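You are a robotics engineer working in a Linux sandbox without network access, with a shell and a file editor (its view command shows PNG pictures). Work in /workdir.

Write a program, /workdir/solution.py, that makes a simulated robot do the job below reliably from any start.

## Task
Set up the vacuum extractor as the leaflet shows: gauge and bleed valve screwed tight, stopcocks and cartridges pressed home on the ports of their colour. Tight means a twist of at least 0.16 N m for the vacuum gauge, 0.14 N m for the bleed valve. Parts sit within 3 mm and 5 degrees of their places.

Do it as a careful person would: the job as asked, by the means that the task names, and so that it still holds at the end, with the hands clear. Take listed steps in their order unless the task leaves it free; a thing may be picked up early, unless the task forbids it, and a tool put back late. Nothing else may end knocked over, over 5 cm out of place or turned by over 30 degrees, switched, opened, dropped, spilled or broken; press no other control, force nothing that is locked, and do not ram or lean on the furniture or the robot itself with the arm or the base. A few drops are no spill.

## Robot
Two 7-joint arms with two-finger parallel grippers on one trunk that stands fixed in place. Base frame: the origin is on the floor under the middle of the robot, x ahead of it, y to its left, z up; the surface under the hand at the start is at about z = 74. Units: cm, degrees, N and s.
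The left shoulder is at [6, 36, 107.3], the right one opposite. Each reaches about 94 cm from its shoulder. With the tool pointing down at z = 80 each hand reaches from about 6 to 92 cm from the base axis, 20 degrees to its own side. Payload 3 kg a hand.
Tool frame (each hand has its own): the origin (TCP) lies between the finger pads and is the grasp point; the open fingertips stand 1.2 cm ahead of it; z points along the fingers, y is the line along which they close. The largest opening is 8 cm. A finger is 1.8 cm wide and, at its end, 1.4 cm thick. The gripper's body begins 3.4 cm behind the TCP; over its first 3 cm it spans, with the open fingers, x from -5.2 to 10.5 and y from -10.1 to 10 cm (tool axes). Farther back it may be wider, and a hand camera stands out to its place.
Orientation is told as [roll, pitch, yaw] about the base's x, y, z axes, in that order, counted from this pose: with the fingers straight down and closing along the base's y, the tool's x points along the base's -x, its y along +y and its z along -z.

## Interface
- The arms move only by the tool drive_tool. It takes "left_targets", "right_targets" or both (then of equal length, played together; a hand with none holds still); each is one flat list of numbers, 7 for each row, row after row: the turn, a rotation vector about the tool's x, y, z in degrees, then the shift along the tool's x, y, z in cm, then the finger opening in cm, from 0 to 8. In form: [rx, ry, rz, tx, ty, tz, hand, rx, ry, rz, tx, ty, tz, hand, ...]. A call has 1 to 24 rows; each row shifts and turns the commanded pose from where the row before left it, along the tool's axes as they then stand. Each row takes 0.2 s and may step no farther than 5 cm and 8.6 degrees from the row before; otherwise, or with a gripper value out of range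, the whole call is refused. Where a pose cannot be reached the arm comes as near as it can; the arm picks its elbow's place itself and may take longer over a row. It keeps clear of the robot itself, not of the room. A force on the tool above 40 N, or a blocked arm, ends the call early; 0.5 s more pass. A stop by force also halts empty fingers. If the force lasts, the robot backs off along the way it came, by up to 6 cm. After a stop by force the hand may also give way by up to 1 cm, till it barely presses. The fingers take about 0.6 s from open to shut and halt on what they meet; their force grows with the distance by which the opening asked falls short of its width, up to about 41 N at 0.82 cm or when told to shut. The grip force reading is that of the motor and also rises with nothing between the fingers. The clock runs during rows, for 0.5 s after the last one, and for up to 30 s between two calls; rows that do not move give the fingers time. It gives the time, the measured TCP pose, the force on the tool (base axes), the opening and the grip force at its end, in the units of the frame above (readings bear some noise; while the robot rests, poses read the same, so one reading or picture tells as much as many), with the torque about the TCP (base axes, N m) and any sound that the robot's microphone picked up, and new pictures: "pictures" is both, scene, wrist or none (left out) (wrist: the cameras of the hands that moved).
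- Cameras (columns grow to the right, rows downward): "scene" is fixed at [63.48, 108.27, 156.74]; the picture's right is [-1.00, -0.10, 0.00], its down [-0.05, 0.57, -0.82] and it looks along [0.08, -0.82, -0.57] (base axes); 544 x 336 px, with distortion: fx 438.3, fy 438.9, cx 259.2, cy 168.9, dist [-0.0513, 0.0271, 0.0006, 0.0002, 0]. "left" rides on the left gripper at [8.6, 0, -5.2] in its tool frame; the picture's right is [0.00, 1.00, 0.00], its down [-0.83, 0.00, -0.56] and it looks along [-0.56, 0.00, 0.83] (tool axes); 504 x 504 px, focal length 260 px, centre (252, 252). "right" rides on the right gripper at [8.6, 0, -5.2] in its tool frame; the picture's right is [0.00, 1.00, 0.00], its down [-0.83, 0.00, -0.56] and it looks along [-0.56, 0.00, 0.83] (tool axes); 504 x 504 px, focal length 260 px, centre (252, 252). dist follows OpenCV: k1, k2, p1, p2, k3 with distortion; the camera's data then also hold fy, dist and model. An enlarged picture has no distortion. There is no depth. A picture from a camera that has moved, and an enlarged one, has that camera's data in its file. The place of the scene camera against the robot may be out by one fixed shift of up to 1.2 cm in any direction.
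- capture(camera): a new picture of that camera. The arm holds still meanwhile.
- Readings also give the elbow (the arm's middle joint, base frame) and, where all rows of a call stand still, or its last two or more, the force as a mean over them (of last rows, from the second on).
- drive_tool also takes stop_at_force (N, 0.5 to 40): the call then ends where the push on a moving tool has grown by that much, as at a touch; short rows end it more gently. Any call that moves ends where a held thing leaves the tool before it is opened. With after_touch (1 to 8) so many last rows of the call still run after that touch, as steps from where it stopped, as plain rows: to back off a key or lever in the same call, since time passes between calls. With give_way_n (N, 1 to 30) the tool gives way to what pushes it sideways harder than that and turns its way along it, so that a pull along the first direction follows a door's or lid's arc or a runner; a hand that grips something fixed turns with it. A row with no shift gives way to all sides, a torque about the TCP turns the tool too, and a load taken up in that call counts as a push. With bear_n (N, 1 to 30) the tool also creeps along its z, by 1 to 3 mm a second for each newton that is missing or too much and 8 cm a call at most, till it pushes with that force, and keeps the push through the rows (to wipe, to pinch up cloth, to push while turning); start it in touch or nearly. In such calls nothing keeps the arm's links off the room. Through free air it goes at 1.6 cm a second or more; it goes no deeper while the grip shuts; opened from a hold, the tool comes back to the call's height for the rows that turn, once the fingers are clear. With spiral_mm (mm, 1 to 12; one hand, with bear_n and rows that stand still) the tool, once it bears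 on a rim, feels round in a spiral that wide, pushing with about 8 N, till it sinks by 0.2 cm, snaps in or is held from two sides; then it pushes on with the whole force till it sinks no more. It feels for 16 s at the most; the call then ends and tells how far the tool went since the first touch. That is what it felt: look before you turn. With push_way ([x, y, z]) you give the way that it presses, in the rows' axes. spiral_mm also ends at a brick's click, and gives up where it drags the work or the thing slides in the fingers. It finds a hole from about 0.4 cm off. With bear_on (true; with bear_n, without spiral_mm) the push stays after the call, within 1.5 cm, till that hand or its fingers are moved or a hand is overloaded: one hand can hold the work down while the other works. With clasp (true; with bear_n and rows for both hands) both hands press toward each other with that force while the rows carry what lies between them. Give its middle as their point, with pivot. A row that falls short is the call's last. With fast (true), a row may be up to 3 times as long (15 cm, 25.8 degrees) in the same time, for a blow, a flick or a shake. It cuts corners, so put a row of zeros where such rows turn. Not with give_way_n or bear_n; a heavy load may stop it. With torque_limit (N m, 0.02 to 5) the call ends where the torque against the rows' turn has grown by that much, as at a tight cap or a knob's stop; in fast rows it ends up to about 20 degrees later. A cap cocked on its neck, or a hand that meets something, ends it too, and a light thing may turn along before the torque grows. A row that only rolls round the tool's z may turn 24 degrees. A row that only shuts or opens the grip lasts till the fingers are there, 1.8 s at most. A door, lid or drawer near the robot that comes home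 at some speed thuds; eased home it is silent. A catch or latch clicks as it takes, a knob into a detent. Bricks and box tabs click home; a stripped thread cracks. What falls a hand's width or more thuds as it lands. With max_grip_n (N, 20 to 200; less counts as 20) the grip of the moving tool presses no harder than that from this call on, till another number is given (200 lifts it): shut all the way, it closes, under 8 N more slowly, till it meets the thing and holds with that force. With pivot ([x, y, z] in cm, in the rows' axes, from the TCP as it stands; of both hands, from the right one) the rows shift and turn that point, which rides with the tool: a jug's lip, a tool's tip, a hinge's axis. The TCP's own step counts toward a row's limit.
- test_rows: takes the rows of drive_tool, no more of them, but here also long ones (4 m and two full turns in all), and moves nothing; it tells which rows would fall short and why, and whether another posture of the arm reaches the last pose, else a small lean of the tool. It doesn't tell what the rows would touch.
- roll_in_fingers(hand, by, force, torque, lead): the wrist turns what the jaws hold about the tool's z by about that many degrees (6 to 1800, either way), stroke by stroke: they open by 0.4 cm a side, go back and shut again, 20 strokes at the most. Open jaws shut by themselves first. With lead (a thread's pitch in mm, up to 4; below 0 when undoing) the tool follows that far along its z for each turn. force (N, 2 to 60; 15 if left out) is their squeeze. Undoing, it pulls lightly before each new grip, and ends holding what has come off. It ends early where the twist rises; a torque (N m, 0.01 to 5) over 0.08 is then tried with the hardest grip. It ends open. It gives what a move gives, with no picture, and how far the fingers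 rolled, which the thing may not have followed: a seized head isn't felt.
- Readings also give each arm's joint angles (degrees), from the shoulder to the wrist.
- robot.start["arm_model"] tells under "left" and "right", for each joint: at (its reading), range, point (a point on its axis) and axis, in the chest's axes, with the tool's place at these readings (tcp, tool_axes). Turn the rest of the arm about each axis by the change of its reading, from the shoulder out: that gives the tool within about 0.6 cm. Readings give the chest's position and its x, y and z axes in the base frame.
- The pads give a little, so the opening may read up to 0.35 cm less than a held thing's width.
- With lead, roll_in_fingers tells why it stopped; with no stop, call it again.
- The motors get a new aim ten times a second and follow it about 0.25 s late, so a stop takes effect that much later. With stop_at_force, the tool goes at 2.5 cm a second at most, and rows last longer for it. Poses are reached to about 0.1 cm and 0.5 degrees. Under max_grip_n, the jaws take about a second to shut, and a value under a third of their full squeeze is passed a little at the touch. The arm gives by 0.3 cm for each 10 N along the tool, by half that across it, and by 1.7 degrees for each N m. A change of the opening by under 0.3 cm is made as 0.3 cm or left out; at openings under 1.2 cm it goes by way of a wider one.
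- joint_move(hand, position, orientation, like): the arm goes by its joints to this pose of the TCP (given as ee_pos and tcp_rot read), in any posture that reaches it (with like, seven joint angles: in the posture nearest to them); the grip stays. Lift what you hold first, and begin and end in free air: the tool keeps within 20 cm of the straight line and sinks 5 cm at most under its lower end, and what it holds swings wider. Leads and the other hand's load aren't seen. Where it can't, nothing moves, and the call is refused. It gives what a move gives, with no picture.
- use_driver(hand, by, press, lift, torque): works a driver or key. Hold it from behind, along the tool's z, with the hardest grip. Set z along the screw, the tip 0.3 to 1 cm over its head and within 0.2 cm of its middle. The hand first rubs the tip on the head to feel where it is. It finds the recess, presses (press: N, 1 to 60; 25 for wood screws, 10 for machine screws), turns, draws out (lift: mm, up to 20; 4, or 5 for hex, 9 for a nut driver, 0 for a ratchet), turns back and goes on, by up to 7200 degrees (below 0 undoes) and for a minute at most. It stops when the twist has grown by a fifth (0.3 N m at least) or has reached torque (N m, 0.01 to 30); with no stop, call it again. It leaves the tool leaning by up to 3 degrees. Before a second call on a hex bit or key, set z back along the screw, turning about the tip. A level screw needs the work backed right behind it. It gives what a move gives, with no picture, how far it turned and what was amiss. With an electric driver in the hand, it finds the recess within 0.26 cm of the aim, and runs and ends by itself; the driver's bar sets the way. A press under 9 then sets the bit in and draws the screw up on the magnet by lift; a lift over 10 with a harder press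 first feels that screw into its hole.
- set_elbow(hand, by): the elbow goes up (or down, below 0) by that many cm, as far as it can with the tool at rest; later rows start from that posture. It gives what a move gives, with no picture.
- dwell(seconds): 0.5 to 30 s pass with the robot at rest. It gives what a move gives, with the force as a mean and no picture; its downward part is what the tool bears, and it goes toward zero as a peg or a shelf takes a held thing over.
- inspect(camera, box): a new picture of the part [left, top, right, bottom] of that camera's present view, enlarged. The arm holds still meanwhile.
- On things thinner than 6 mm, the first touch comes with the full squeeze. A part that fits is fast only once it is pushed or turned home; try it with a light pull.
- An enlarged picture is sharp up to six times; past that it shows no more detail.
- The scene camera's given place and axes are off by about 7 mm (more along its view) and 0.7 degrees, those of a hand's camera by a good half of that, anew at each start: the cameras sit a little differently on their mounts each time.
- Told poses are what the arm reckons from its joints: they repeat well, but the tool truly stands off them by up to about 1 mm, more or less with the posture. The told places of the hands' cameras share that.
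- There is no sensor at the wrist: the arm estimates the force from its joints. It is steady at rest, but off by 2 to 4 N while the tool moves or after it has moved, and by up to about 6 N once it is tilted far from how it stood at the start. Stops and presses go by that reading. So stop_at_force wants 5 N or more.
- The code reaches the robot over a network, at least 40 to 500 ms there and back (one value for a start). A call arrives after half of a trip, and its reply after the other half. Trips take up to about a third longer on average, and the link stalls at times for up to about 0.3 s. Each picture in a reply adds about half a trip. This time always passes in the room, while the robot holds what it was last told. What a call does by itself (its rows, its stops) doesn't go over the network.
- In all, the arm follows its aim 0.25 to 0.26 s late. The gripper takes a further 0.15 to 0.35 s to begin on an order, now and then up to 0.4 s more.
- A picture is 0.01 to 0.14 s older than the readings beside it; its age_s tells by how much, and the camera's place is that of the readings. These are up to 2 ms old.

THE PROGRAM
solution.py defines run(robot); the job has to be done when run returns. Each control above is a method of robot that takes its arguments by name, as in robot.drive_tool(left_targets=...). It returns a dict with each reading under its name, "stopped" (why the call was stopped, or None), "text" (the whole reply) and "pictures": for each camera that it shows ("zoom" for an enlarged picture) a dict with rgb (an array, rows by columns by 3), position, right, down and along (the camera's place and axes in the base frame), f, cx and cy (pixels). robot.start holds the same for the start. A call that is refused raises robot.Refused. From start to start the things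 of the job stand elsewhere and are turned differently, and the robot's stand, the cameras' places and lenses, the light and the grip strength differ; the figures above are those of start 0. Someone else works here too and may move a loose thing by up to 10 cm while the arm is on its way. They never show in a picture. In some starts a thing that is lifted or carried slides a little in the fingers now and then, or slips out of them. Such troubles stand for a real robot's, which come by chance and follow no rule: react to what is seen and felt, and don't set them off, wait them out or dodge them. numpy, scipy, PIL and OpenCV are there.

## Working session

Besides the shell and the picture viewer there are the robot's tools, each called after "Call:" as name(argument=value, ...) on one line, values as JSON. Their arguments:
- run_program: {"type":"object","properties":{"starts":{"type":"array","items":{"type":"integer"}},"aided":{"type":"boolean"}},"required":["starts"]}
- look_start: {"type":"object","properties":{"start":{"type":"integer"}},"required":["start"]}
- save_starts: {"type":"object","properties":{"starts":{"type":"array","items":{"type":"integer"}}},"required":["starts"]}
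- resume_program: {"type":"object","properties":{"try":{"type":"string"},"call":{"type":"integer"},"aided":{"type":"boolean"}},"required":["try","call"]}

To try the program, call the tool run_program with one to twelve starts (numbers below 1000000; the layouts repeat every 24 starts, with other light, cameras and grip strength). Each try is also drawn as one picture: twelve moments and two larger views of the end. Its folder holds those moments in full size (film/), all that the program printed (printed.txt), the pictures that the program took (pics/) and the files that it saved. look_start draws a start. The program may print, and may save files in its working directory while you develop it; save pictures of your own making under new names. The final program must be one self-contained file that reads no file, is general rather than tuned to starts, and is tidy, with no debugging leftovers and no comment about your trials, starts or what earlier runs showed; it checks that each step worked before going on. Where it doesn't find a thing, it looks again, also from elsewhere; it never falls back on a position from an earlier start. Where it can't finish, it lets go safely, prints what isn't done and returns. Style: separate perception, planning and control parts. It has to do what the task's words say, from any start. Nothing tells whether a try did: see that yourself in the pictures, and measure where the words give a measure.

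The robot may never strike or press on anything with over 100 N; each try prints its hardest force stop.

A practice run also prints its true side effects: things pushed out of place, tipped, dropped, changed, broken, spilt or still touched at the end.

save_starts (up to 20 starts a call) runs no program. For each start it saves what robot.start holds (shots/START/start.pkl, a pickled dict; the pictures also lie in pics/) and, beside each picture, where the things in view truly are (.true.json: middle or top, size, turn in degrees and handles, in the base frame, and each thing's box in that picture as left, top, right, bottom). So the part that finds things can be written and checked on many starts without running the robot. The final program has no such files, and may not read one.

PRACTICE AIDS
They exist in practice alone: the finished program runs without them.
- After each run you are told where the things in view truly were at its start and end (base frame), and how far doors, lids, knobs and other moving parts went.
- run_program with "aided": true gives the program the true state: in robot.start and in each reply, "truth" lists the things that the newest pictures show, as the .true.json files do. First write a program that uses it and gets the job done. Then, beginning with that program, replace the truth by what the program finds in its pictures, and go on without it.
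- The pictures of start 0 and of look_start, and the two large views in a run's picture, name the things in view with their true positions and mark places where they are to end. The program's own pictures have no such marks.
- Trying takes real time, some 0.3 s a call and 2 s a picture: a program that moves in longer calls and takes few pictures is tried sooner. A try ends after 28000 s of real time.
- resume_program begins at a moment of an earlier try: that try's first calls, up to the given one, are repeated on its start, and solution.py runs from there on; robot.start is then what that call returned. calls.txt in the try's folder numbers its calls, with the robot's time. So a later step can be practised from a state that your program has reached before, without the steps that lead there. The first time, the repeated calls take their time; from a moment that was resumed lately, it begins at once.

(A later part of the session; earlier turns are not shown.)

View /workdir/tmp/m.png

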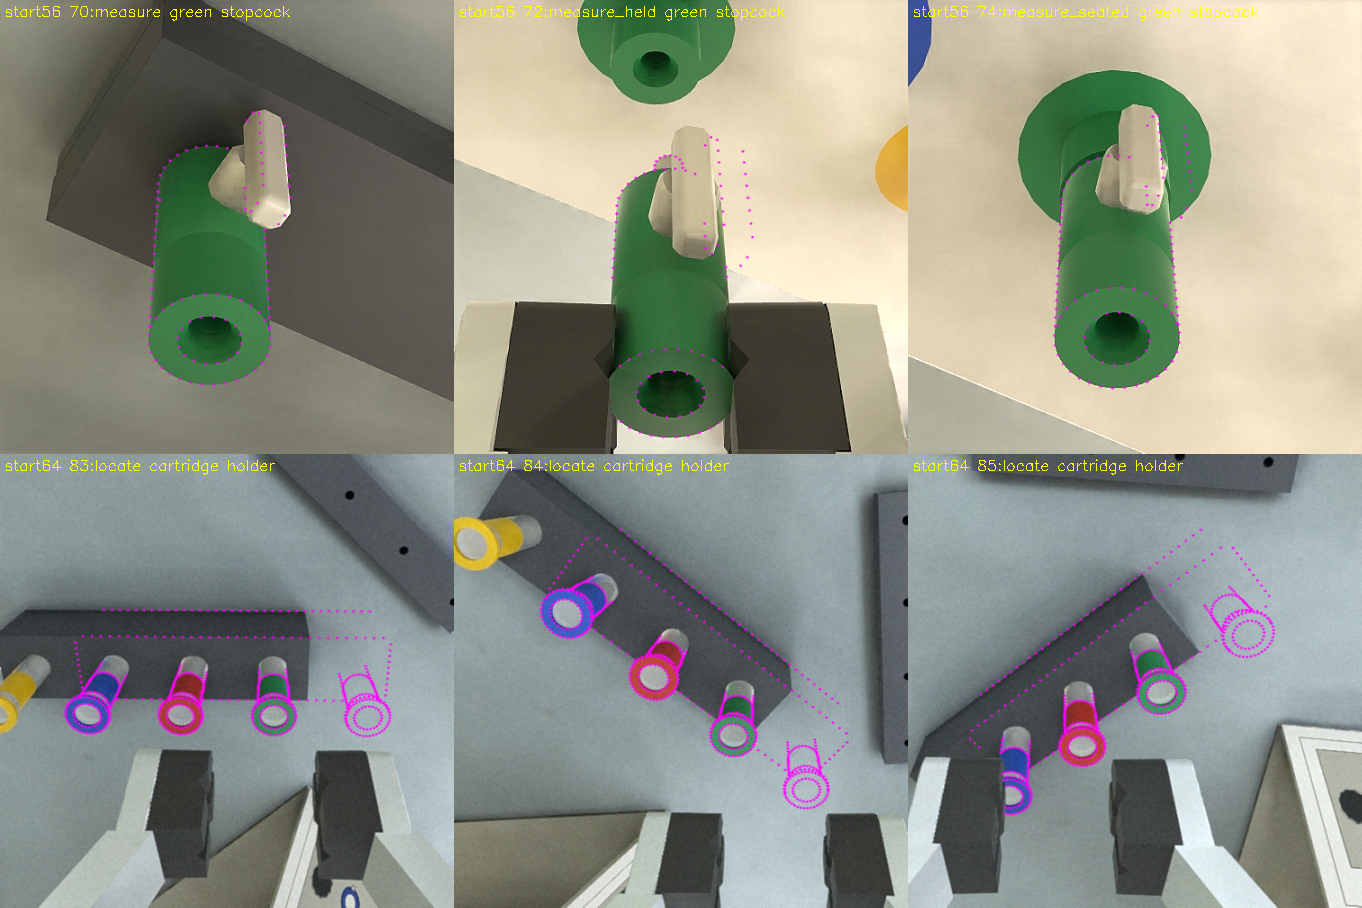

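```bash
cd /workdir && ls && wc -l src/*.py && cat src/1_geometry.py
```

```text
_e.py
_t.py
_v.py
body.py
dev.py
devtail.py
exp.sh
fit0.py
lib0.py
m_all.py
m_all2.py
m_hand.py
m_lid.py
m_rack.py
m_side.py
pick.py
pics
refine.py
rep.sh
runs
shots
show.py
solution.py
src
st2py.py
start0
sub.py
t1.py
t_find.py
t_held.py
t_held2.py
t_plan.py
t_pose.py
t_search.py
t_tank.py
tmp
tools_montage.py
truth.py
  462 src/1_geometry.py
  393 src/2_perception.py
  348 src/3_planning.py
  104 src/4_control.py
  564 src/5_job.py
 1871 total
"""Sets up the vacuum extractor in the leaflet's order.

Steps: tank, rack, four tubes, lid, gauge and bleed valve, stopcocks, cartridges.
Sections: geometry, models, perception, planning, control, job.
Units are cm, degrees, N and N m; a pose is a 4 x 4 matrix in the base frame.
"""
import itertools
from collections import namedtuple
from contextlib import suppress
from functools import lru_cache
from operator import itemgetter

import cv2
import numpy as np
from scipy.spatial.transform import Rotation


class Trouble(Exception):
    """A step did not go as it should."""


class Moved(Trouble):
    """A thing has been found at another place, so what was planned for it no longer holds."""


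class Missing(Trouble):
    """A part has been looked for everywhere in vain."""


first = itemgetter(0)


# ======================================================================
# Geometry
# ======================================================================

def frame(x=0.0, y=0.0, z=0.0, yaw=0.0):
    pose = turn(0, 0, yaw)
    pose[:3, 3] = x, y, z
    return pose


def turn(rx, ry, rz):
    """The pose of a rotation vector."""
    pose = np.eye(4)
    pose[:3, :3] = Rotation.from_rotvec([rx, ry, rz], degrees=True).as_matrix()
    return pose


def rotvec(pose):
    return Rotation.from_matrix(pose[:3, :3]).as_rotvec(degrees=True)


def inv(pose):
    return np.linalg.inv(pose)


def apply(pose, points):
    return np.asarray(points, float) @ pose[:3, :3].T + pose[:3, 3]


def moved(pose, shift):
    """The pose shifted along the base axes."""
    return frame(*shift) @ pose


def raised(pose, height):
    return moved(pose, (0, 0, height))


def yaw_of(pose):
    return bearing(pose[:, 0])


def tilt_of(pose):
    return float(np.degrees(np.arccos(np.clip(pose[2, 2], -1, 1))))


def upright(pose):
    return frame(*pose[:3, 3], yaw_of(pose))


def bearing(vector):
    return float(np.degrees(np.arctan2(vector[1], vector[0])))


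def wrap(angle):
    return (angle + 180) % 360 - 180


def facing_like(pose, other):
    """The pose, turned end for end if it then faces more like the other."""
    return pose @ turn(0, 0, 180) if abs(wrap(yaw_of(pose) - yaw_of(other))) > 90 else pose


def level_distance(a, b):
    return float(np.linalg.norm((a - b)[:2, 3]))


def apart(a, b):
    """Distance and angle between two poses."""
    step = inv(a) @ b
    return float(np.linalg.norm(step[:3, 3])), float(np.linalg.norm(rotvec(step)))


FINGERS_DOWN = np.diag([-1.0, 1.0, -1.0, 1.0])


def tool_at(point, yaw=0.0, pitch=0.0):
    """A tool pose; with a pitch above 0 the fingers lean toward the camera's side."""
    return frame(*point, yaw) @ turn(0, pitch, 0) @ FINGERS_DOWN


# ======================================================================
# Models of the things
# ======================================================================

class Shape:
    """A rigid thing in its own frame: the edges it shows and the room it takes."""

    def __init__(self):
        self.points = np.zeros((0, 3))
        self.tangents = np.zeros((0, 3))
        self.pillars = []
        self.bowls = []
        self.solids = []

    def _edge(self, points, tangents):
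        self.points = np.vstack([self.points, points])
        self.tangents = np.vstack([self.tangents, tangents])
        return self

    def ring(self, x, y, z, radius, count=24):
        angle = np.linspace(0, 2 * np.pi, count, endpoint=False)
        cos, sin, zero = np.cos(angle), np.sin(angle), np.zeros(count)
        return self._edge(np.c_[x + radius * cos, y + radius * sin, z + zero], np.c_[-sin, cos, zero])

    def line(self, start, end, spacing=0.5):
        start, span = np.array(start, float), np.subtract(end, start)
        length = np.linalg.norm(span)
        count = max(2, round(length / spacing))
        share = (np.arange(count)[:, None] + 0.5) / count
        return self._edge(start + share * span, np.tile(span / length, (count, 1)))

    def rectangle(self, half_x, half_y, z, corner=0.2):
        for side in (-1, 1):
            self.line((corner - half_x, side * half_y, z), (half_x - corner, side * half_y, z))
            self.line((side * half_x, corner - half_y, z), (side * half_x, half_y - corner, z), 0.35)
        return self

    def pillar(self, x, y, radius, z0, z1):
        """The outline of an upright cylinder, which depends on where it is seen from."""
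        self.pillars.append((x, y, radius, z0, z1))
        return self

    def bowl(self, x, y, z, radius):
        """The outline of a ball's lower half."""
        self.bowls.append((x, y, z, radius))
        return self

    def cylinder(self, x, y, radius, z0, z1, opaque=True):
        self.solids.append((True, np.array([x, y, (z0 + z1) / 2]),
                            np.array([radius, radius, (z1 - z0) / 2]), opaque))
        return self

    def box(self, low, high, opaque=True):
        self.solids.append((False, np.add(low, high) / 2, np.abs(np.subtract(high, low)) / 2, opaque))
        return self

    def joined(self, parts):
        """A new shape: this one with upright parts, given as (shape, (x, y, z))."""
        whole = Shape()
        for shape, (x, y, z) in [(self, (0, 0, 0)), *parts]:
            whole._edge(shape.points + (x, y, z), shape.tangents)
            whole.pillars += [(px + x, py + y, r, z0 + z, z1 + z) for px, py, r, z0, z1 in shape.pillars]
            whole.solids += [(kind, mid + (x, y, z), half, opaque) for kind, mid, half, opaque in shape.solids]
        return whole

    def edges(self, eye):
        """Points and tangents of the edges that the thing itself does not hide from the eye."""
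        seen = Shape()._edge(self.points, self.tangents)
        for x, y, radius, z0, z1 in self.pillars:
            distance = np.hypot(eye[0] - x, eye[1] - y)
            if distance > 1.5 * radius:
                for angle in np.arctan2(eye[1] - y, eye[0] - x) + np.arccos(radius / distance) * np.array([-1, 1]):
                    px, py = x + radius * np.cos(angle), y + radius * np.sin(angle)
                    seen.line((px, py, z0), (px, py, z1), 0.15 if z1 - z0 < 3 else 0.3)
        for *middle, radius in self.bowls:
            facing = Rotation.align_vectors([eye - middle], [(0, 0, 1)])[0]
            rim = Shape().ring(0, 0, radius ** 2 / np.linalg.norm(eye - middle), radius, 32)
            points, tangents = facing.apply(rim.points), facing.apply(rim.tangents)
            seen._edge(middle + points[points[:, 2] < 0], tangents[points[:, 2] < 0])
        shown = ~self.hides(seen.points, eye, -0.03)
        return seen.points[shown], seen.tangents[shown]

    def hides(self, points, eye, margin):
        """Which of the points lie behind the opaque solids, grown by the margin."""
        ray = eye - points
        ray[np.abs(ray) < 1e-9] = 1e-9
        hidden = np.zeros(len(points), bool)
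        for is_round, middle, half, opaque in self.solids:
            if not opaque:
                continue
            start, size = points - middle, half + margin
            low, high = (-size - start) / ray, (size - start) / ray
            enter, leave = np.minimum(low, high).max(1), np.maximum(low, high).min(1)
            if is_round:
                a, b = (ray[:, :2] ** 2).sum(1), (ray[:, :2] * start[:, :2]).sum(1)
                root = np.sqrt(np.maximum(b * b - a * ((start[:, :2] ** 2).sum(1) - size[0] ** 2), 0))
                enter, leave = np.maximum(enter, (-b - root) / a), np.minimum(leave, (root - b) / a)
            hidden |= np.maximum(enter, 0) < np.minimum(leave, 1)
        return hidden

    @property
    def bounds(self):
        middles, halves = (np.array([solid[k] for solid in self.solids]) for k in (1, 2))
        return (middles - halves).min(0), (middles + halves).max(0)

    @property
    def height(self):
        return self.bounds[1][2]

    @property
    def corners(self):
        return np.array(list(itertools.product(*zip(*self.bounds))))

    def distance(self, points):
        """The least distance of the points from the solids; below 0 inside them."""
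        least = np.inf
        for is_round, middle, half, _ in self.solids:
            out = np.abs(points - middle) - half
            if is_round:
                out = np.c_[np.linalg.norm((points - middle)[:, :2], axis=1) - half[0], out[:, 2]]
            gap = np.linalg.norm(np.maximum(out, 0), axis=1) + np.minimum(out.max(1), 0)
            least = min(least, gap.min())
        return least

    def skin(self, spacing=0.5):
        """Points spread over the surface of the solids."""
        skin = []
        for is_round, middle, half, _ in self.solids:
            axes = [np.linspace(-h, h, int(np.ceil(2 * h / spacing)) + 1) for h in half]
            grid = np.stack(np.meshgrid(*axes), -1).reshape(-1, 3)
            grid = grid[np.isclose(np.abs(grid), half).any(1)]
            if is_round:
                grid[:, :2] /= np.maximum(np.linalg.norm(grid[:, :2], axis=1) / half[0], 1)[:, None]
            skin.append(middle + grid)
        return np.vstack(skin)


BENCH = 74.0
# The free part of the bench lies between its front edge and the leaflet.
FRONT, BACK = 52.0, 94.0
# Where a hand's camera sits on its tool.
MOUNT = frame(8.6, 0, -5.2) @ turn(0, -34.1, 0) @ turn(0, 0, 90)
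# Long things lie along their own x and face their own -y; z = 0 is their foot.
PORTS = (-6.6, -2.8, 2.8, 6.6)
BOSSES = {"gauge": -10.4, "valve": 10.4}
SLOTS = (-6.75, -2.25, 2.25, 6.75)
COLOURS = ("red", "yellow", "green", "blue")
TANK_RIM = 11.7
TANK_FLOOR = 1.0
RACK_BASE = 0.4
RACK_SHELF = 6.0
LID_UNDERSIDE = 2.4
LID_TOP = 3.4
SOCKET_TOP = 4.4
BOSS_TOP = 5.2
STOPCOCK_FOOT = 3.65
CARTRIDGE_FOOT = 6.25
STEM = 1.05
# The width of each thing where it is gripped, and the opening with which the fingers pass over it.
WIDTH = {"tank": 0.6, "rack": 1.4, "lid": 6.9, "tube": 1.6, "gauge": 4.0, "valve": 2.6, "stopcock": 1.2,
         "cartridge": 1.55}
OPENING = {"tank": 2.4, "rack": 2.5, "lid": 7.9, "tube": 2.5, "gauge": 5.0, "valve": 3.6, "stopcock": 2.1,
           "cartridge": 3.0}


def feet_shape():
    """The tank's feet, which show more sharply than its glass."""
    shape = Shape()
    for x, y in itertools.product((-10, 10), (-2.8, 2.8)):
        shape.ring(x, y, 0.1, 0.795, 32)
    return shape


def tank_shape():
    shape = feet_shape().rectangle(12.15, 4.16, 11.57)
    for x, y in itertools.product((-1, 1), repeat=2):
        shape.line((12.1 * x, 4.1 * y, 0.5), (12.1 * x, 4.1 * y, 11), 1.0)
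    for side in (-1, 1):
        shape.line((-3, -4.2, 2.25 + 0.67 * side), (3, -4.2, 2.25 + 0.67 * side), 0.4)
        shape.line((3 * side, -4.2, 1.6), (3 * side, -4.2, 2.9), 0.3)
        shape.box((-12.2, 3.6 * side, 0), (12.2, 4.2 * side, TANK_RIM), False)
        shape.box((11.6 * side, -4.2, 0), (12.2 * side, 4.2, TANK_RIM), False)
    return shape.box((-12.2, -4.2, 0), (12.2, 4.2, TANK_FLOOR), False)


def rack_shape():
    shape = Shape().rectangle(11.455, 3.47, 0.34, 0.6).box((-11.45, -3.47, 0), (11.45, 3.47, 0.34))
    for z in (1.79, RACK_SHELF):
        shape.rectangle(9.0, 1.6, z).box((-9, -1.6, z - 0.4), (9, 1.6, z))
        for x in PORTS:
            shape.ring(x, 0, z, 0.848)
    shape.ring(0, 0, 10.1, 0.55).pillar(0, 0, 0.7, 6.1, 9.9)
    return shape.cylinder(0, 0, 0.7, 0, 10.05)


def lid_shape():
    shape = Shape().rectangle(12.18, 4.195, 3.27).rectangle(12.18, 4.195, 2.55)
    shape.box((-12.18, -4.195, 2.55), (12.18, 4.195, 3.27))
    for x in PORTS:
        shape.ring(x, 0, 3.43, 1.187, 40).ring(x, 0, SOCKET_TOP, 0.652)
        shape.cylinder(x, 0, 0.65, LID_TOP, SOCKET_TOP)
    for x in BOSSES.values():
        shape.ring(x, 0, BOSS_TOP, 1.095, 32).ring(x, 0, BOSS_TOP, 0.62).ring(x, 0, LID_TOP, 1.1, 32)
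        shape.pillar(x, 0, 1.095, LID_TOP, BOSS_TOP).cylinder(x, 0, 1.095, LID_TOP - 0.1, BOSS_TOP)
    for x, y in itertools.product((-11.1, 11.1), (-3.15, 3.15)):
        shape.cylinder(x, y, 0.4, 0, LID_UNDERSIDE)
    return shape


def tube_shape():
    shape = Shape().ring(0, 0, 7.34, 0.82, 32).ring(0, 0, 8.94, 0.82, 32).ring(0, 0, 9.66, 0.8)
    shape.pillar(0, 0, 0.82, 7.34, 8.94).pillar(0, 0, 0.8, 0.8, 7.3).bowl(0, 0, 0.47, 0.8)
    return shape.cylinder(0, 0, 0.82, 7.34, 8.94).cylinder(0, 0, 0.8, 0, 9.7, False)


def gauge_shape():
    shape = Shape().ring(0, 0, 3.9, 1.8, 64).pillar(0, 0, 1.99, 1.9, 3.75).ring(0, 0, 1.85, 1.98, 48)
    shape.ring(0, 0, 1.8, 1.8, 48).ring(0, 0, 1.6, 0.8)
    shape.pillar(0, 0, 0.5, 0.2, STEM).ring(0, 0, 0.17, 0.5).ring(0, 0, 0, 0.38, 16)
    return shape.cylinder(0, 0, 1.99, 1.8, 3.85).cylinder(0, 0, 0.75, STEM, 1.8).cylinder(0, 0, 0.5, 0, STEM)


def valve_shape():
    shape = Shape().ring(0, 0, 3.67, 1.22, 48).pillar(0, 0, 1.283, 2.15, 3.55).ring(0, 0, 2.13, 1.274, 32)
    shape.pillar(0, 0, 0.496, 0.2, STEM).ring(0, 0, 0.1, 0.5).ring(0, 0, 1.14, 0.8)
    return shape.cylinder(0, 0, 1.25, 2.05, 3.66).cylinder(0, 0, 0.8, STEM, 2.05).cylinder(0, 0, 0.49, 0, STEM)


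def stopcock_shape():
    shape = Shape().ring(0, 0, 3.49, 0.622, 32).ring(0, 0, 3.49, 0.323, 16).ring(0, 0, 0.864, 0.622, 32)
    shape.pillar(0, 0, 0.62, 0.9, 3.4).ring(0, 0, 0.05, 0.177, 16).pillar(0, 0, 0.184, 0.1, 0.7)
    for side in (-1, 1):
        shape.line((0.163 * side, -1.38, 1.1), (0.163 * side, -1.38, 2.65), 0.2)
        shape.line((0.163 * side, -1.03, 2.1), (0.163 * side, -1.03, 2.65), 0.2)
        for z in (1.01, 2.72):
            shape.line((0.163 * side, -1.32, z), (0.163 * side, -1.07, z), 0.1)
    shape.cylinder(0, 0, 0.615, 0.8, 3.49).cylinder(0, 0, 0.18, 0, 0.8)
    return shape.box((-0.17, -1.38, 1.01), (0.17, -1.03, 2.72)).box((-0.28, -1.0, 1.35), (0.28, -0.5, 1.95))


def cartridge_shape():
    shape = Shape().ring(0, 0, 7.4, 1.046, 40).ring(0, 0, 7.4, 0.655).ring(0, 0, 7.21, 1.054, 32)
    shape.ring(0, 0, 4.82, 0.794, 32).ring(0, 0, 6.61, 0.804, 32).ring(0, 0, 1.17, 0.77).ring(0, 0, 0.06, 0.18, 16)
    shape.pillar(0, 0, 0.794, 4.82, 6.6).pillar(0, 0, 0.77, 1.2, 4.8).pillar(0, 0, 0.185, 0.1, 0.7)
    return shape.cylinder(0, 0, 0.77, 1.1, 7.2).cylinder(0, 0, 1.045, 7.2, 7.4).cylinder(0, 0, 0.18, 0, 1.1)


def holder_shape(half_x, half_y, height):
    shape = Shape().rectangle(half_x, half_y, height).rectangle(half_x, half_y, 0.02)
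    return shape.box((-half_x, -half_y, -0.5), (half_x, half_y, height))


def hand_shape(opening):
    """The gripper in its tool frame."""
    shape = Shape().box((-1.9, -10, -6), (1.9, 10, -3.45)).box((-2.6, -10.2, -12), (2.6, 10.2, -6))
    shape.box((-5.2, -1.7, -8.5), (-2.5, 1.7, -4.5)).box((6.9, -1.5, -8.5), (11.2, 1.5, -4.2), False)
    shape.cylinder(0, 0, 4.6, -24, -11, False)
    for side in (-1, 1):
        for half_x, inner, outer, z0, z1 in ((0.9, 0, 1.42, -0.6, 1.17), (0.95, 0.85, 1.75, -1.1, -0.6),
                                             (1.0, 1.1, 2.15, -1.7, -1.1), (1.05, 1.05, 2.55, -3.45, -1.7)):
            shape.box((-half_x, side * (opening / 2 + inner), z0), (half_x, side * (opening / 2 + outer), z1))
    return shape


SHAPES = {"tank": tank_shape(), "rack": rack_shape(), "lid": lid_shape(), "tube": tube_shape(),
          "gauge": gauge_shape(), "valve": valve_shape(), "stopcock": stopcock_shape(),
          "cartridge": cartridge_shape(),
          "tube holder": holder_shape(8.8, 2.06, 3.42), "fitting holder": holder_shape(4.75, 1.75, 1.65),
          "stopcock holder": holder_shape(8.22, 1.48, 1.4), "cartridge holder": holder_shape(8.78, 2.03, 3.6)}

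# What each holder is delivered with: kind, and the place of its foot.
STOCK = {"tube holder": [("tube", (x, 0, 0.5)) for x in SLOTS],
         "fitting holder": [("gauge", (-3, 0, 0.6)), ("valve", (3, 0, 0.6))],
         "stopcock holder": [("stopcock", (x, 0, 0.63)) for x in SLOTS],
         "cartridge holder": [("cartridge", (x, 0, 0.52)) for x in SLOTS]}
SLOT_RADIUS = {"tube holder": 0.87, "fitting holder": 0.55, "stopcock holder": 0.25, "cartridge holder": 0.83}


class Thing:
    """A thing with its place; it rides with its carrier (a thing or an arm), if it has one."""

    def __init__(self, kind, pose, carrier=None):
        self.kind, self.shape, self.colour = kind, SHAPES[kind], None
        self.carrier, self.local, self.load = None, pose, []
        # The carrier it came on, the grips that failed on it, and whether it is missing, or snapped or screwed fast.
        self.home, self.bad_holds, self.lost, self.fast = carrier, [], False, False
        self.put(pose, carrier)

    def __str__(self):
        return f"{self.colour} {self.kind}" if self.colour else self.kind

    @property
    def pose(self):
        return self.local if self.carrier is None else self.carrier.pose @ self.local

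    @pose.setter
    def pose(self, pose):
        self.local = pose if self.carrier is None else inv(self.carrier.pose) @ pose

    def put(self, pose, carrier):
        if self.carrier is not None:
            self.carrier.load.remove(self)
        if carrier is not None:
            carrier.load.append(self)
        self.carrier = carrier
        self.pose = pose

    def points(self, spacing=0.5):
        return apply(self.pose, self.shape.skin(spacing))

    @property
    def root(self):
        """The thing that stands on the bench and bears this one."""
        return self.carrier.root if isinstance(self.carrier, Thing) else self

    @property
    def family(self):
        """The thing and all that rides with it."""
        return [self] + [thing for part in self.load for thing in part.family]

    @property
    def whole(self):
        """The shape with all that rides with it."""
        return self.shape.joined([(part.whole, part.local[:3, 3]) for part in self.load])


class Seat(namedtuple("Seat", "base spot depth push play")):
    """A place for a part's foot, at a spot in the frame of a base.

    The part goes down by the depth from the seat's mouth, under the push; no more than the play may then be left.
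    """

    @property
    def pose(self):
        return self.base.pose @ self.spot


# The depth, push and play of each part's seat in the extractor.
ENTRY = {"rack": (TANK_RIM - TANK_FLOOR, 8, 0.25), "tube": (RACK_SHELF - RACK_BASE, 6, 0.3),
         "lid": (LID_UNDERSIDE, 10, 0.25), "gauge": (STEM, 6, 0.7), "valve": (STEM, 6, 0.88),
         "stopcock": (0.75, 8, 0.45), "cartridge": (0.9, 12, 0.72)}


def free_slots(part):
    """The empty seats for a part in the holder that it came in."""
    holder = part.home
    stock = STOCK[holder.kind] if holder else ()
    return [Seat(holder, frame(x, y, z), holder.shape.height - z, 6, 0.25) for kind, (x, y, z) in stock
            if kind == part.kind and all(abs(other.local[0, 3] - x) > 1 for other in holder.load)]
```

```bash
cd /workdir && cat src/2_*.py
```

```text
# ======================================================================
# Perception
# ======================================================================

class View:
    """A picture with its camera, and the things known to stand in the way."""

    def __init__(self, picture, correction, screens=()):
        self.rgb = picture["rgb"]
        self.smooth = cv2.GaussianBlur(self.rgb.astype(np.float32), (0, 0), 0.8)
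        self.told = camera_pose(picture)
        self.pose = self.told @ correction
        self.focal = picture["f"]
        self.centre = np.array([picture["cx"], picture["cy"]]) - 0.5
        self.size = np.array(self.rgb.shape[1::-1])
        self.screens = list(screens)
        self.fields = {}

    @property
    def eye(self):
        return self.pose[:3, 3]

    def project(self, points):
        local = (points - self.eye) @ self.pose[:3, :3]
        return self.centre + self.focal * local[..., :2] / np.maximum(local[..., 2:], 0.1)

    def normals(self, points, tangents):
        along = self.project(points + 0.01 * tangents) - self.project(points)
        along /= np.linalg.norm(along, axis=-1, keepdims=True) + 1e-12
        return np.stack([-along[..., 1], along[..., 0]], -1)

    def scale(self, point):
        """Pixels per cm at a point."""
        return self.focal / max(1.0, (point - self.eye) @ self.pose[:3, 2])

    def shows(self, points):
        pixels = self.project(points)
        return ((pixels > 3) & (pixels < self.size - 4)).all(1) & ~hidden(points, self.eye, self.screens)

    def edges(self, shape, pose):
        """The edge points of a shape that show in this picture, with their tangents."""
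        points, tangents = shape.edges(apply(inv(pose), self.eye))
        points, tangents = apply(pose, points), tangents @ pose[:3, :3].T
        shown = self.shows(points)
        return points[shown], tangents[shown]

    def field(self, blur=0.0):
        """Edge directions as doubled angles; the length saturates at 1 with the contrast."""
        if not self.fields:
            gx, gy = (cv2.Sobel(self.smooth, cv2.CV_32F, *order, scale=1 / 8) for order in ((1, 0), (0, 1)))
            field = np.dstack([(gx * gx - gy * gy).sum(2), (2 * gx * gy).sum(2)])
            power = np.linalg.norm(field, axis=2, keepdims=True)
            self.fields[0] = field / (power + max(6.0, 10 * float(np.median(power))))
        blur = round(2 * blur) / 2
        if blur not in self.fields:
            self.fields[blur] = cv2.GaussianBlur(self.fields[0], (0, 0), blur)
        return self.fields[blur]

    def colours(self, points):
        """The colours at those of the points that show."""
        pixels = np.rint(self.project(points[self.shows(points)])).astype(int)
        return self.smooth[pixels[:, 1], pixels[:, 0]]


def hidden(points, eye, screens, margin=0.04):
    """Which of the points lie behind one of the screens, given as (shape, pose)."""
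    behind = np.zeros(len(points), bool)
    for shape, pose in screens:
        back = inv(pose)
        behind |= shape.hides(apply(back, points), apply(back, eye), margin)
    return behind


def screens_of(things):
    return [(thing.shape, thing.pose) for thing in things]


def camera_pose(picture):
    pose = frame(*picture["position"])
    axes = np.column_stack([picture["right"], picture["down"], picture["along"]])
    pose[:3, :3] = Rotation.from_matrix(axes).as_matrix()
    return pose


def sweep(view, shape, pose, shifts, blur, most=160):
    """How well the picture's edges agree with the shape, for each shift of its pose."""
    points, tangents = view.edges(shape, pose)
    if len(points) < 8:
        return np.zeros(len(shifts))
    some = np.unique(np.linspace(0, len(points) - 1, most).astype(int))
    points, tangents = points[some], tangents[some]
    axes = view.pose[:3, :3]
    local, offsets = np.float32((points - view.eye) @ axes), np.float32(shifts @ axes)
    zoom = np.float32(view.focal) / np.maximum(offsets[:, 2:] + local[:, 2], np.float32(0.1))
    u, v = ((offsets[:, k:k + 1] + local[:, k]) * zoom + np.float32(view.centre[k]) for k in (0, 1))
    seen = cv2.remap(view.field(blur), u, v, cv2.INTER_LINEAR).reshape(len(shifts), -1)
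    return seen @ np.float32(doubled(view.normals(points, tangents))).ravel() / len(points)


def doubled(directions):
    return np.c_[directions[:, 0] ** 2 - directions[:, 1] ** 2, 2 * directions.prod(1)]


def candidates(views, shape, poses, spans, steps, count=1, axes=np.eye(3), alike=10):
    """Those of the poses, each shifted along the axes within the spans, that agree best with the pictures.

    Of neighbours that differ by less than the angle alike, only the best is given.
    """
    steps = np.broadcast_to(steps, len(spans))
    ranges = (np.arange(-limit, limit + 1) for limit in np.rint(spans / steps))
    grid = np.stack(np.meshgrid(*ranges), -1).reshape(-1, len(spans))
    shifts = grid * steps @ axes[:len(spans)]
    blurs = [0.45 * steps[0] * view.scale(apply(poses[0], shape.points.mean(0))) for view in views]
    scores = np.array([sum(sweep(view, shape, pose, shifts, blur) for view, blur in zip(views, blurs))
                       for pose in poses])
    turns = Rotation.from_matrix(np.array(poses)[:, :3, :3])
    found = []
    for _ in range(count):
        row, column = np.unravel_index(scores.argmax(), scores.shape)
        found.append(moved(poses[row], shifts[column]))
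        similar = np.degrees((turns[row].inv() * turns).magnitude()) <= alike
        scores[np.ix_(similar, np.linalg.norm(grid - grid[column], axis=1) < 2.5 + alike // 30)] = -np.inf
    return found


def spun(pose, angles):
    """The pose turned about the upright through its origin, by each of the angles."""
    return [frame(*pose[:3, 3], angle) @ frame(*-pose[:3, 3]) @ pose for angle in angles]


def tipped(pose, height, tilts, step, spins=(0,)):
    """The pose tipped to all sides by each tilt, about the point of its axis at that height, and spun."""
    pivot = frame(0, 0, height)
    return [pose @ pivot @ turn(tilt * np.cos(side), tilt * np.sin(side), 0) @ turn(0, 0, spin) @ inv(pivot)
            for tilt in tilts for spin in spins
            for side in np.linspace(0, 2 * np.pi, max(1, round(360 * np.sin(np.radians(tilt)) / step)), False)]


def edge_offsets(view, pixels, normals, reach):
    """Where the picture's edge lies along each normal (pixels), and its contrast."""
    steps = np.arange(-reach - 1, reach + 1.01, 0.5)
    profile = 0
    for side in (-2, 0, 2):
        spots = pixels[:, None] + steps[:, None] * normals[:, None] + side * (normals[:, None, ::-1] * (-1, 1))
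        profile = profile + cv2.remap(view.smooth, spots.astype(np.float32), None, cv2.INTER_CUBIC,
                                      borderMode=cv2.BORDER_REPLICATE) / 3
    slope = np.linalg.norm(profile[:, 2:] - profile[:, :-2], axis=2)
    before, middle, after, steps = slope[:, :-2], slope[:, 1:-1], slope[:, 2:], steps[2:-2]
    merit = np.where((middle >= before) & (middle > after), middle, 0) * np.exp(-(steps / reach) ** 2)
    best = (np.arange(len(pixels)), merit.argmax(1))
    bend = np.minimum(before[best] - 2 * middle[best] + after[best], -1e-6)
    offsets = steps[best[1]] + np.clip(0.25 * (before[best] - after[best]) / bend, -0.5, 0.5)
    return offsets, np.where(merit[best] > 0, middle[best], 0)


def edge_equations(view, shape, pose, reach, frames):
    """Weighted linear equations for the small motions, in the frames, that lay the shape on the picture."""
    points, tangents = view.edges(shape, pose)
    if len(points) == 0:
        return np.zeros((0, 6 * len(frames))), np.zeros(0)
    normals = view.normals(points, tangents)
    offsets, contrast = edge_offsets(view, view.project(points), normals, reach)
    weight = np.sqrt(np.clip((contrast - 1.5) / 8, 0, 1) / (1 + (offsets / max(0.6, reach / 4)) ** 2))
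    local = (points - view.eye) @ view.pose[:3, :3]
    pull = np.c_[normals, -(normals * local[:, :2]).sum(1) / local[:, 2]] * (view.focal / local[:, 2:])
    pull = pull @ view.pose[:3, :3].T
    columns = []
    for about in frames:
        columns += [pull @ about[:3, :3], np.cross(points - about[:3, 3], pull) @ about[:3, :3] * np.pi / 180]
    weight /= EDGE_NOISE
    return np.hstack(columns) * weight[:, None], offsets * weight


def twist(motion):
    return frame(*motion[:3]) @ turn(*motion[3:])


# The error of one edge point in pixels, allowing for neighbours that err alike.
EDGE_NOISE = 2.5
# How far a pose is trusted: along x, y, z and about x, y, z.
STANDING = (3, 3, 0.06, 0.1, 0.1, 20)
LOOSE = (3, 3, 3, 30, 30, 30)


def fit(views, shape, guess, trust, slack=0.25, about=None):
    """The pose that lays the shape's edges on the pictures', from a guess that is off by up to the slack."""
    about = upright(guess) if about is None else about
    prior = np.diag(1 / np.array(trust, float))
    motion, pose = np.zeros(6), guess
    for share in (1, 1, 0.6, 0.6, 0.3, 0.3, 0.15, 0.1, 0, 0):
        blocks = [edge_equations(view, shape, pose, max(2.5, share * slack * view.scale(pose[:3, 3])),
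                                 [about @ frame(*motion[:3])]) for view in views]
        matrix = np.vstack([block[0] for block in blocks] + [prior])
        wanted = np.concatenate([block[1] for block in blocks] + [-prior @ motion])
        motion = motion + np.linalg.lstsq(matrix, wanted, rcond=None)[0]
        pose = about @ twist(motion) @ inv(about) @ guess
    return pose


def agreement(views, shape, pose):
    """The share, roughly, of the shape's edges that the pictures bear out."""
    marks = []
    for view in views:
        points, tangents = view.edges(shape, pose)
        if len(points):
            seen = cv2.remap(view.field(), np.float32(view.project(points))[None], None, cv2.INTER_LINEAR)[0]
            marks.append((seen * doubled(view.normals(points, tangents))).sum(1))
    count = sum(map(len, marks))
    return float(np.concatenate(marks).sum() / max(count, 30)) if count else 0.0


def standing(pose):
    return frame(*pose[:2, 3], BENCH, yaw_of(pose))


def best_fit(views, shape, guesses, trust, slack, about=None):
    """The agreement and the pose of the best fit; the first guess has the benefit of the doubt."""
    poses = [fit(views, shape, guess, trust, slack, about) for guess in guesses]
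    marks = [agreement(views, shape, pose) for pose in poses]
    best = np.argmax(np.add(marks, 0.05 * (np.arange(len(marks)) == 0)))
    return marks[best], poses[best]


def fit_standing(view, shape, pose):
    """Agreement and pose of a thing that stands on the bench within about 2 cm of a pose."""
    pose = standing(pose)
    rough = candidates([view], shape, spun(pose, range(-5, 6)), (2, 2), 0.2)[0]
    return best_fit([view], shape, [pose, rough], STANDING, 0.25)


def fit_held(view, shape, pose, tool):
    """Agreement and pose of a part that may have slid and swung between the pads."""
    axes = (tool @ turn(0, -55, 0))[:3, [0, 2, 1]].T
    rocked = [tool @ turn(angle, 0, 0) @ inv(tool) @ pose for angle in (0, -1, 1, -2, 2)]
    swung = [tool @ turn(0, angle, 0) @ inv(tool) @ pose for angle in np.arange(-15, 15.1, 1.5)]
    near = candidates([view], shape, rocked, (0.25, 0.2, 0.2), (0.05, 0.2, 0.04), 2, axes)
    far = candidates([view], shape, swung, (1.4, 1.4, 0.15), (0.08, 0.2, 0.05), 8, axes)
    return best_fit([view], shape, [*near, pose, *far], (0.3, 0.08, 0.3, 1, 3, 1.5), 0.15, tool)


def search_bench(view, shape, middle, spans):
    """Where on the bench a thing that faces the robot shows best: (agreement, pose), the best first."""
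    found = []
    for rough in candidates([view], shape, spun(frame(*middle, BENCH), range(-170, -9, 4)), spans, 0.55, 12):
        near = candidates([view], shape, spun(rough, np.arange(-4, 4.1, 1.33)), (0.6, 0.6), 0.15)
        found.append(best_fit([view], shape, near, (3, 3, 0.2, 0.2, 0.2, 20), 0.3))
    return sorted(found, key=first, reverse=True)


def calibrate(groups, shape, poses):
    """The correction of a hand camera's mount, from groups of views of one standing thing.

    The views of a group differ only by a turn of the wrist. The poses are the thing's as each
    view shows it by the told mount. Gives the correction and the thing's pose.
    """
    views = [view for group in groups for view in group]
    seen = [inv(view.told) @ pose for view, pose in zip(views, poses)]
    corners = np.array(list(itertools.product((-8, 8), (-3, 3), (0, 6))), float)
    start = frame(*np.mean([pose[:2, 3] for pose in poses], 0), BENCH, yaw_of(poses[0]))
    trust = np.r_[[0.6] * 3, [0.6] * 3, 5, 5, 0.01, 0.1, 0.1, 20, ([0.04] * 3 + [0.06] * 3) * len(groups)]
    values = np.zeros(len(trust))
    for reach in (None, None, 8, 5, 4, 3, 2.5, 2.5, 2.5):
        correction, pose = twist(values[:6]), start @ twist(values[6:12])
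        matrix, wanted = [np.diag(1 / trust)], [-values / trust]
        for index, group in enumerate(groups):
            columns = np.r_[:12, 12 + 6 * index:18 + 6 * index]
            there = pose @ twist(values[columns[12:]])
            for view in group:
                view.pose = view.told @ correction
                frames = [view.pose, there, there]
                if reach is None:
                    shown = apply(view.pose @ seen[views.index(view)], corners)
                    block, error = point_equations(apply(there, corners), shown, frames)
                else:
                    block, error = edge_equations(view, shape, there, reach, frames)
                rows = np.zeros((len(error), len(values)))
                rows[:, columns] = block * np.repeat([-1, 1, 1], 6)
                matrix.append(rows)
                wanted.append(error)
        values = values + np.linalg.lstsq(np.vstack(matrix), np.concatenate(wanted), rcond=None)[0]
    return twist(values[:6]), start @ twist(values[6:12])


def point_equations(points, targets, frames):
    """Linear equations for the small motions, in the frames, that bring points onto targets."""
    pull, spots = np.tile(np.eye(3), (len(points), 1)) / 0.15, np.repeat(points, 3, 0)
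    columns = []
    for about in frames:
        columns += [pull @ about[:3, :3], np.cross(spots - about[:3, 3], pull) @ about[:3, :3] * np.pi / 180]
    return np.hstack(columns), (targets - points).ravel() / 0.15


HUES = {"red": 2, "yellow": 46, "green": 145, "blue": 225}


def hue_masks(rgb):
    """For each strong colour, the pixels that have it."""
    hue, saturation, value = cv2.split(cv2.cvtColor(np.float32(rgb) / 255, cv2.COLOR_RGB2HSV))
    return {name: (saturation > 0.36) & (value > 0.1) & (np.abs(wrap(hue - own)) < 25) for name, own in HUES.items()}


def colour_name(colours):
    """The name of the strong colour that most of the samples have, or None."""
    if len(colours) == 0:
        return None
    votes = {name: mask.mean() for name, mask in hue_masks(colours[None]).items()}
    name = max(votes, key=votes.get)
    return name if votes[name] > 0.4 else None


def ring_colour(view, pose, x, z, radius):
    return colour_name(view.colours(apply(pose, Shape().ring(x, 0, z, radius).points)))


# For each small part: the height of its most telling patch, that patch's tones beside the part's colour,
# and the tilts in which the part comes to rest on the bench.
TELLTALE = {"tube": (8.15, ("white",), (90,)), "gauge": (2.4, ("white", "yellow"), (50, 90, 180)),
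            "valve": (2.6, ("black",), (69, 180)), "stopcock": (2.3, (), (90, 180)), "cartridge": (5.7, (), (87,))}


def part_colour(view, part, pose):
    return ring_colour(view, pose, 0, *{"stopcock": (3.1, 0.5), "cartridge": (5.7, 0.7)}[part.kind])


def colour_fits(views, part, pose):
    """Tells that no picture shows another colour there than the part's own, if it has one."""
    return part.colour is None or all(part_colour(view, part, pose) in (None, part.colour) for view in views)


def telltales(view, part, things, count):
    """Points where the picture has a lost part's tones and no known thing accounts for them; the likeliest first."""
    x, y = np.meshgrid(np.arange(FRONT + 1, BACK + 2, 0.25), np.arange(-60, 60, 0.25))
    points = np.dstack([x, y, np.full(x.shape, BENCH + 1)])
    pixels = np.float32(view.project(points))
    rgb = cv2.remap(view.smooth, pixels, None, cv2.INTER_LINEAR, borderMode=cv2.BORDER_REPLICATE)
    grey = rgb.mean(2)
    around = cv2.medianBlur(np.uint8(grey), 61) + 1.0
    patch, ground = (cv2.morphologyEx(grey, cv2.MORPH_OPEN, np.ones((size, size), np.uint8)) for size in (4, 17))
    masks = {**hue_masks(rgb), "black": grey < 0.55 * around,
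             "white": np.clip(3 * (patch / np.maximum(ground, around) - 1.08), 0, 1)}
    weight = np.max([masks[tone] for tone in TELLTALE[part.kind][1] or (part.colour,)], axis=0).astype(np.float32)
    weight *= ((pixels > 0) & (pixels < view.size - 1)).all(2)
    marked = weight > 0
    supports = [thing for thing in things if thing.kind in (*STOCK, "lid")]
    blind = view.screens[:1] + screens_of(thing for thing in things if thing not in supports)
    weight[marked] *= np.where(hidden(points[marked], view.eye, screens_of(supports), 0.2), 0.2, 1)
    weight[marked] *= ~hidden(points[marked], view.eye, blind, 0.35)
    weight = cv2.GaussianBlur(weight, (0, 0), 2.5) / (1 + (np.hypot(x - part.pose[0, 3], y - part.pose[1, 3]) / 25) ** 2)
    found = []
    while len(found) < count and weight.max() > 0.025:
        best = points[np.unravel_index(weight.argmax(), weight.shape)]
        weight[np.linalg.norm(points - best, axis=2) < 3.5] = 0
        ray = np.linspace(best, view.eye, 60)
        found.append(ray[np.argmin(hidden(ray, view.eye, screens_of(supports), 0.0))])
    return found


def refine(views, shape, guesses, height, spins=(0,), axes=np.eye(3)):
    """Agreement and pose of the fit from each rough guess at a thing that may lie in any way."""
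    for guess in guesses:
        near = candidates(views, shape, tipped(guess, height, (0, 4, 8), 4, spins), (0.2, 0.2, 0.4), (0.1, 0.1, 0.2),
                          1, axes)
        yield best_fit(views, shape, near, LOOSE, 0.25, guess @ frame(0, 0, height))


def fit_fallen(views, part, point, eye):
    """Agreements and poses of a small part whose telling patch lies on the line from the point to the eye."""
    height, _, rests = TELLTALE[part.kind]
    ray = (eye - point) / np.linalg.norm(eye - point)
    axes = Rotation.align_vectors([ray], [(0, 0, 1)])[0].as_matrix().T
    skin, span = part.shape.skin(), 2 if part.kind == "gauge" else 1
    spins, nearby = ((0, 90, 180, 270), (0, -30, 30)) if part.kind == "stopcock" else ((0,), (0,))
    guesses = []
    for tilts, step, depth, count in ((rests, 6, 0, 3), (range(0, 181, 15), 15, part.shape.height / 3, 6)):
        poses = tipped(frame(*point) @ frame(0, 0, -height), height, tilts, step, spins)
        poses = [moved(pose, ray * (depth + (point[2] - 1 - apply(pose, skin)[:, 2].min()) / ray[2])) for pose in poses]
        guesses += candidates(views, part.shape, poses, (span, span, depth + 0.3), (0.2, 0.2, 0.3), count, axes, 20)
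    return refine(views, part.shape, guesses, height, nearby, axes)


def fit_askew(views, shape, guess):
    """Agreements and poses of a long part that lies near the guess, perhaps on top of something."""
    poses = tipped(raised(guess, 2), 0, range(0, 25, 6), 6, range(-12, 13, 4))
    return refine(views, shape, [guess, *candidates(views, shape, poses, (3, 3, 2.5), 0.5, 4)], 0, (0, -2, 2))


def fit_perched(views, part, spot):
    """Agreement and pose of a part that stands at a spot, however it is turned there."""
    poses = spun(spot, range(0, 360, 8) if part.kind == "stopcock" else (0,))
    rough = candidates(views, part.shape, poses, (0.3, 0.3, 0.8), 0.1, 2)
    return best_fit(views, part.shape, [spot, *rough], (0.3, 0.3, 0.4, 2, 2, 10), 0.2)
```

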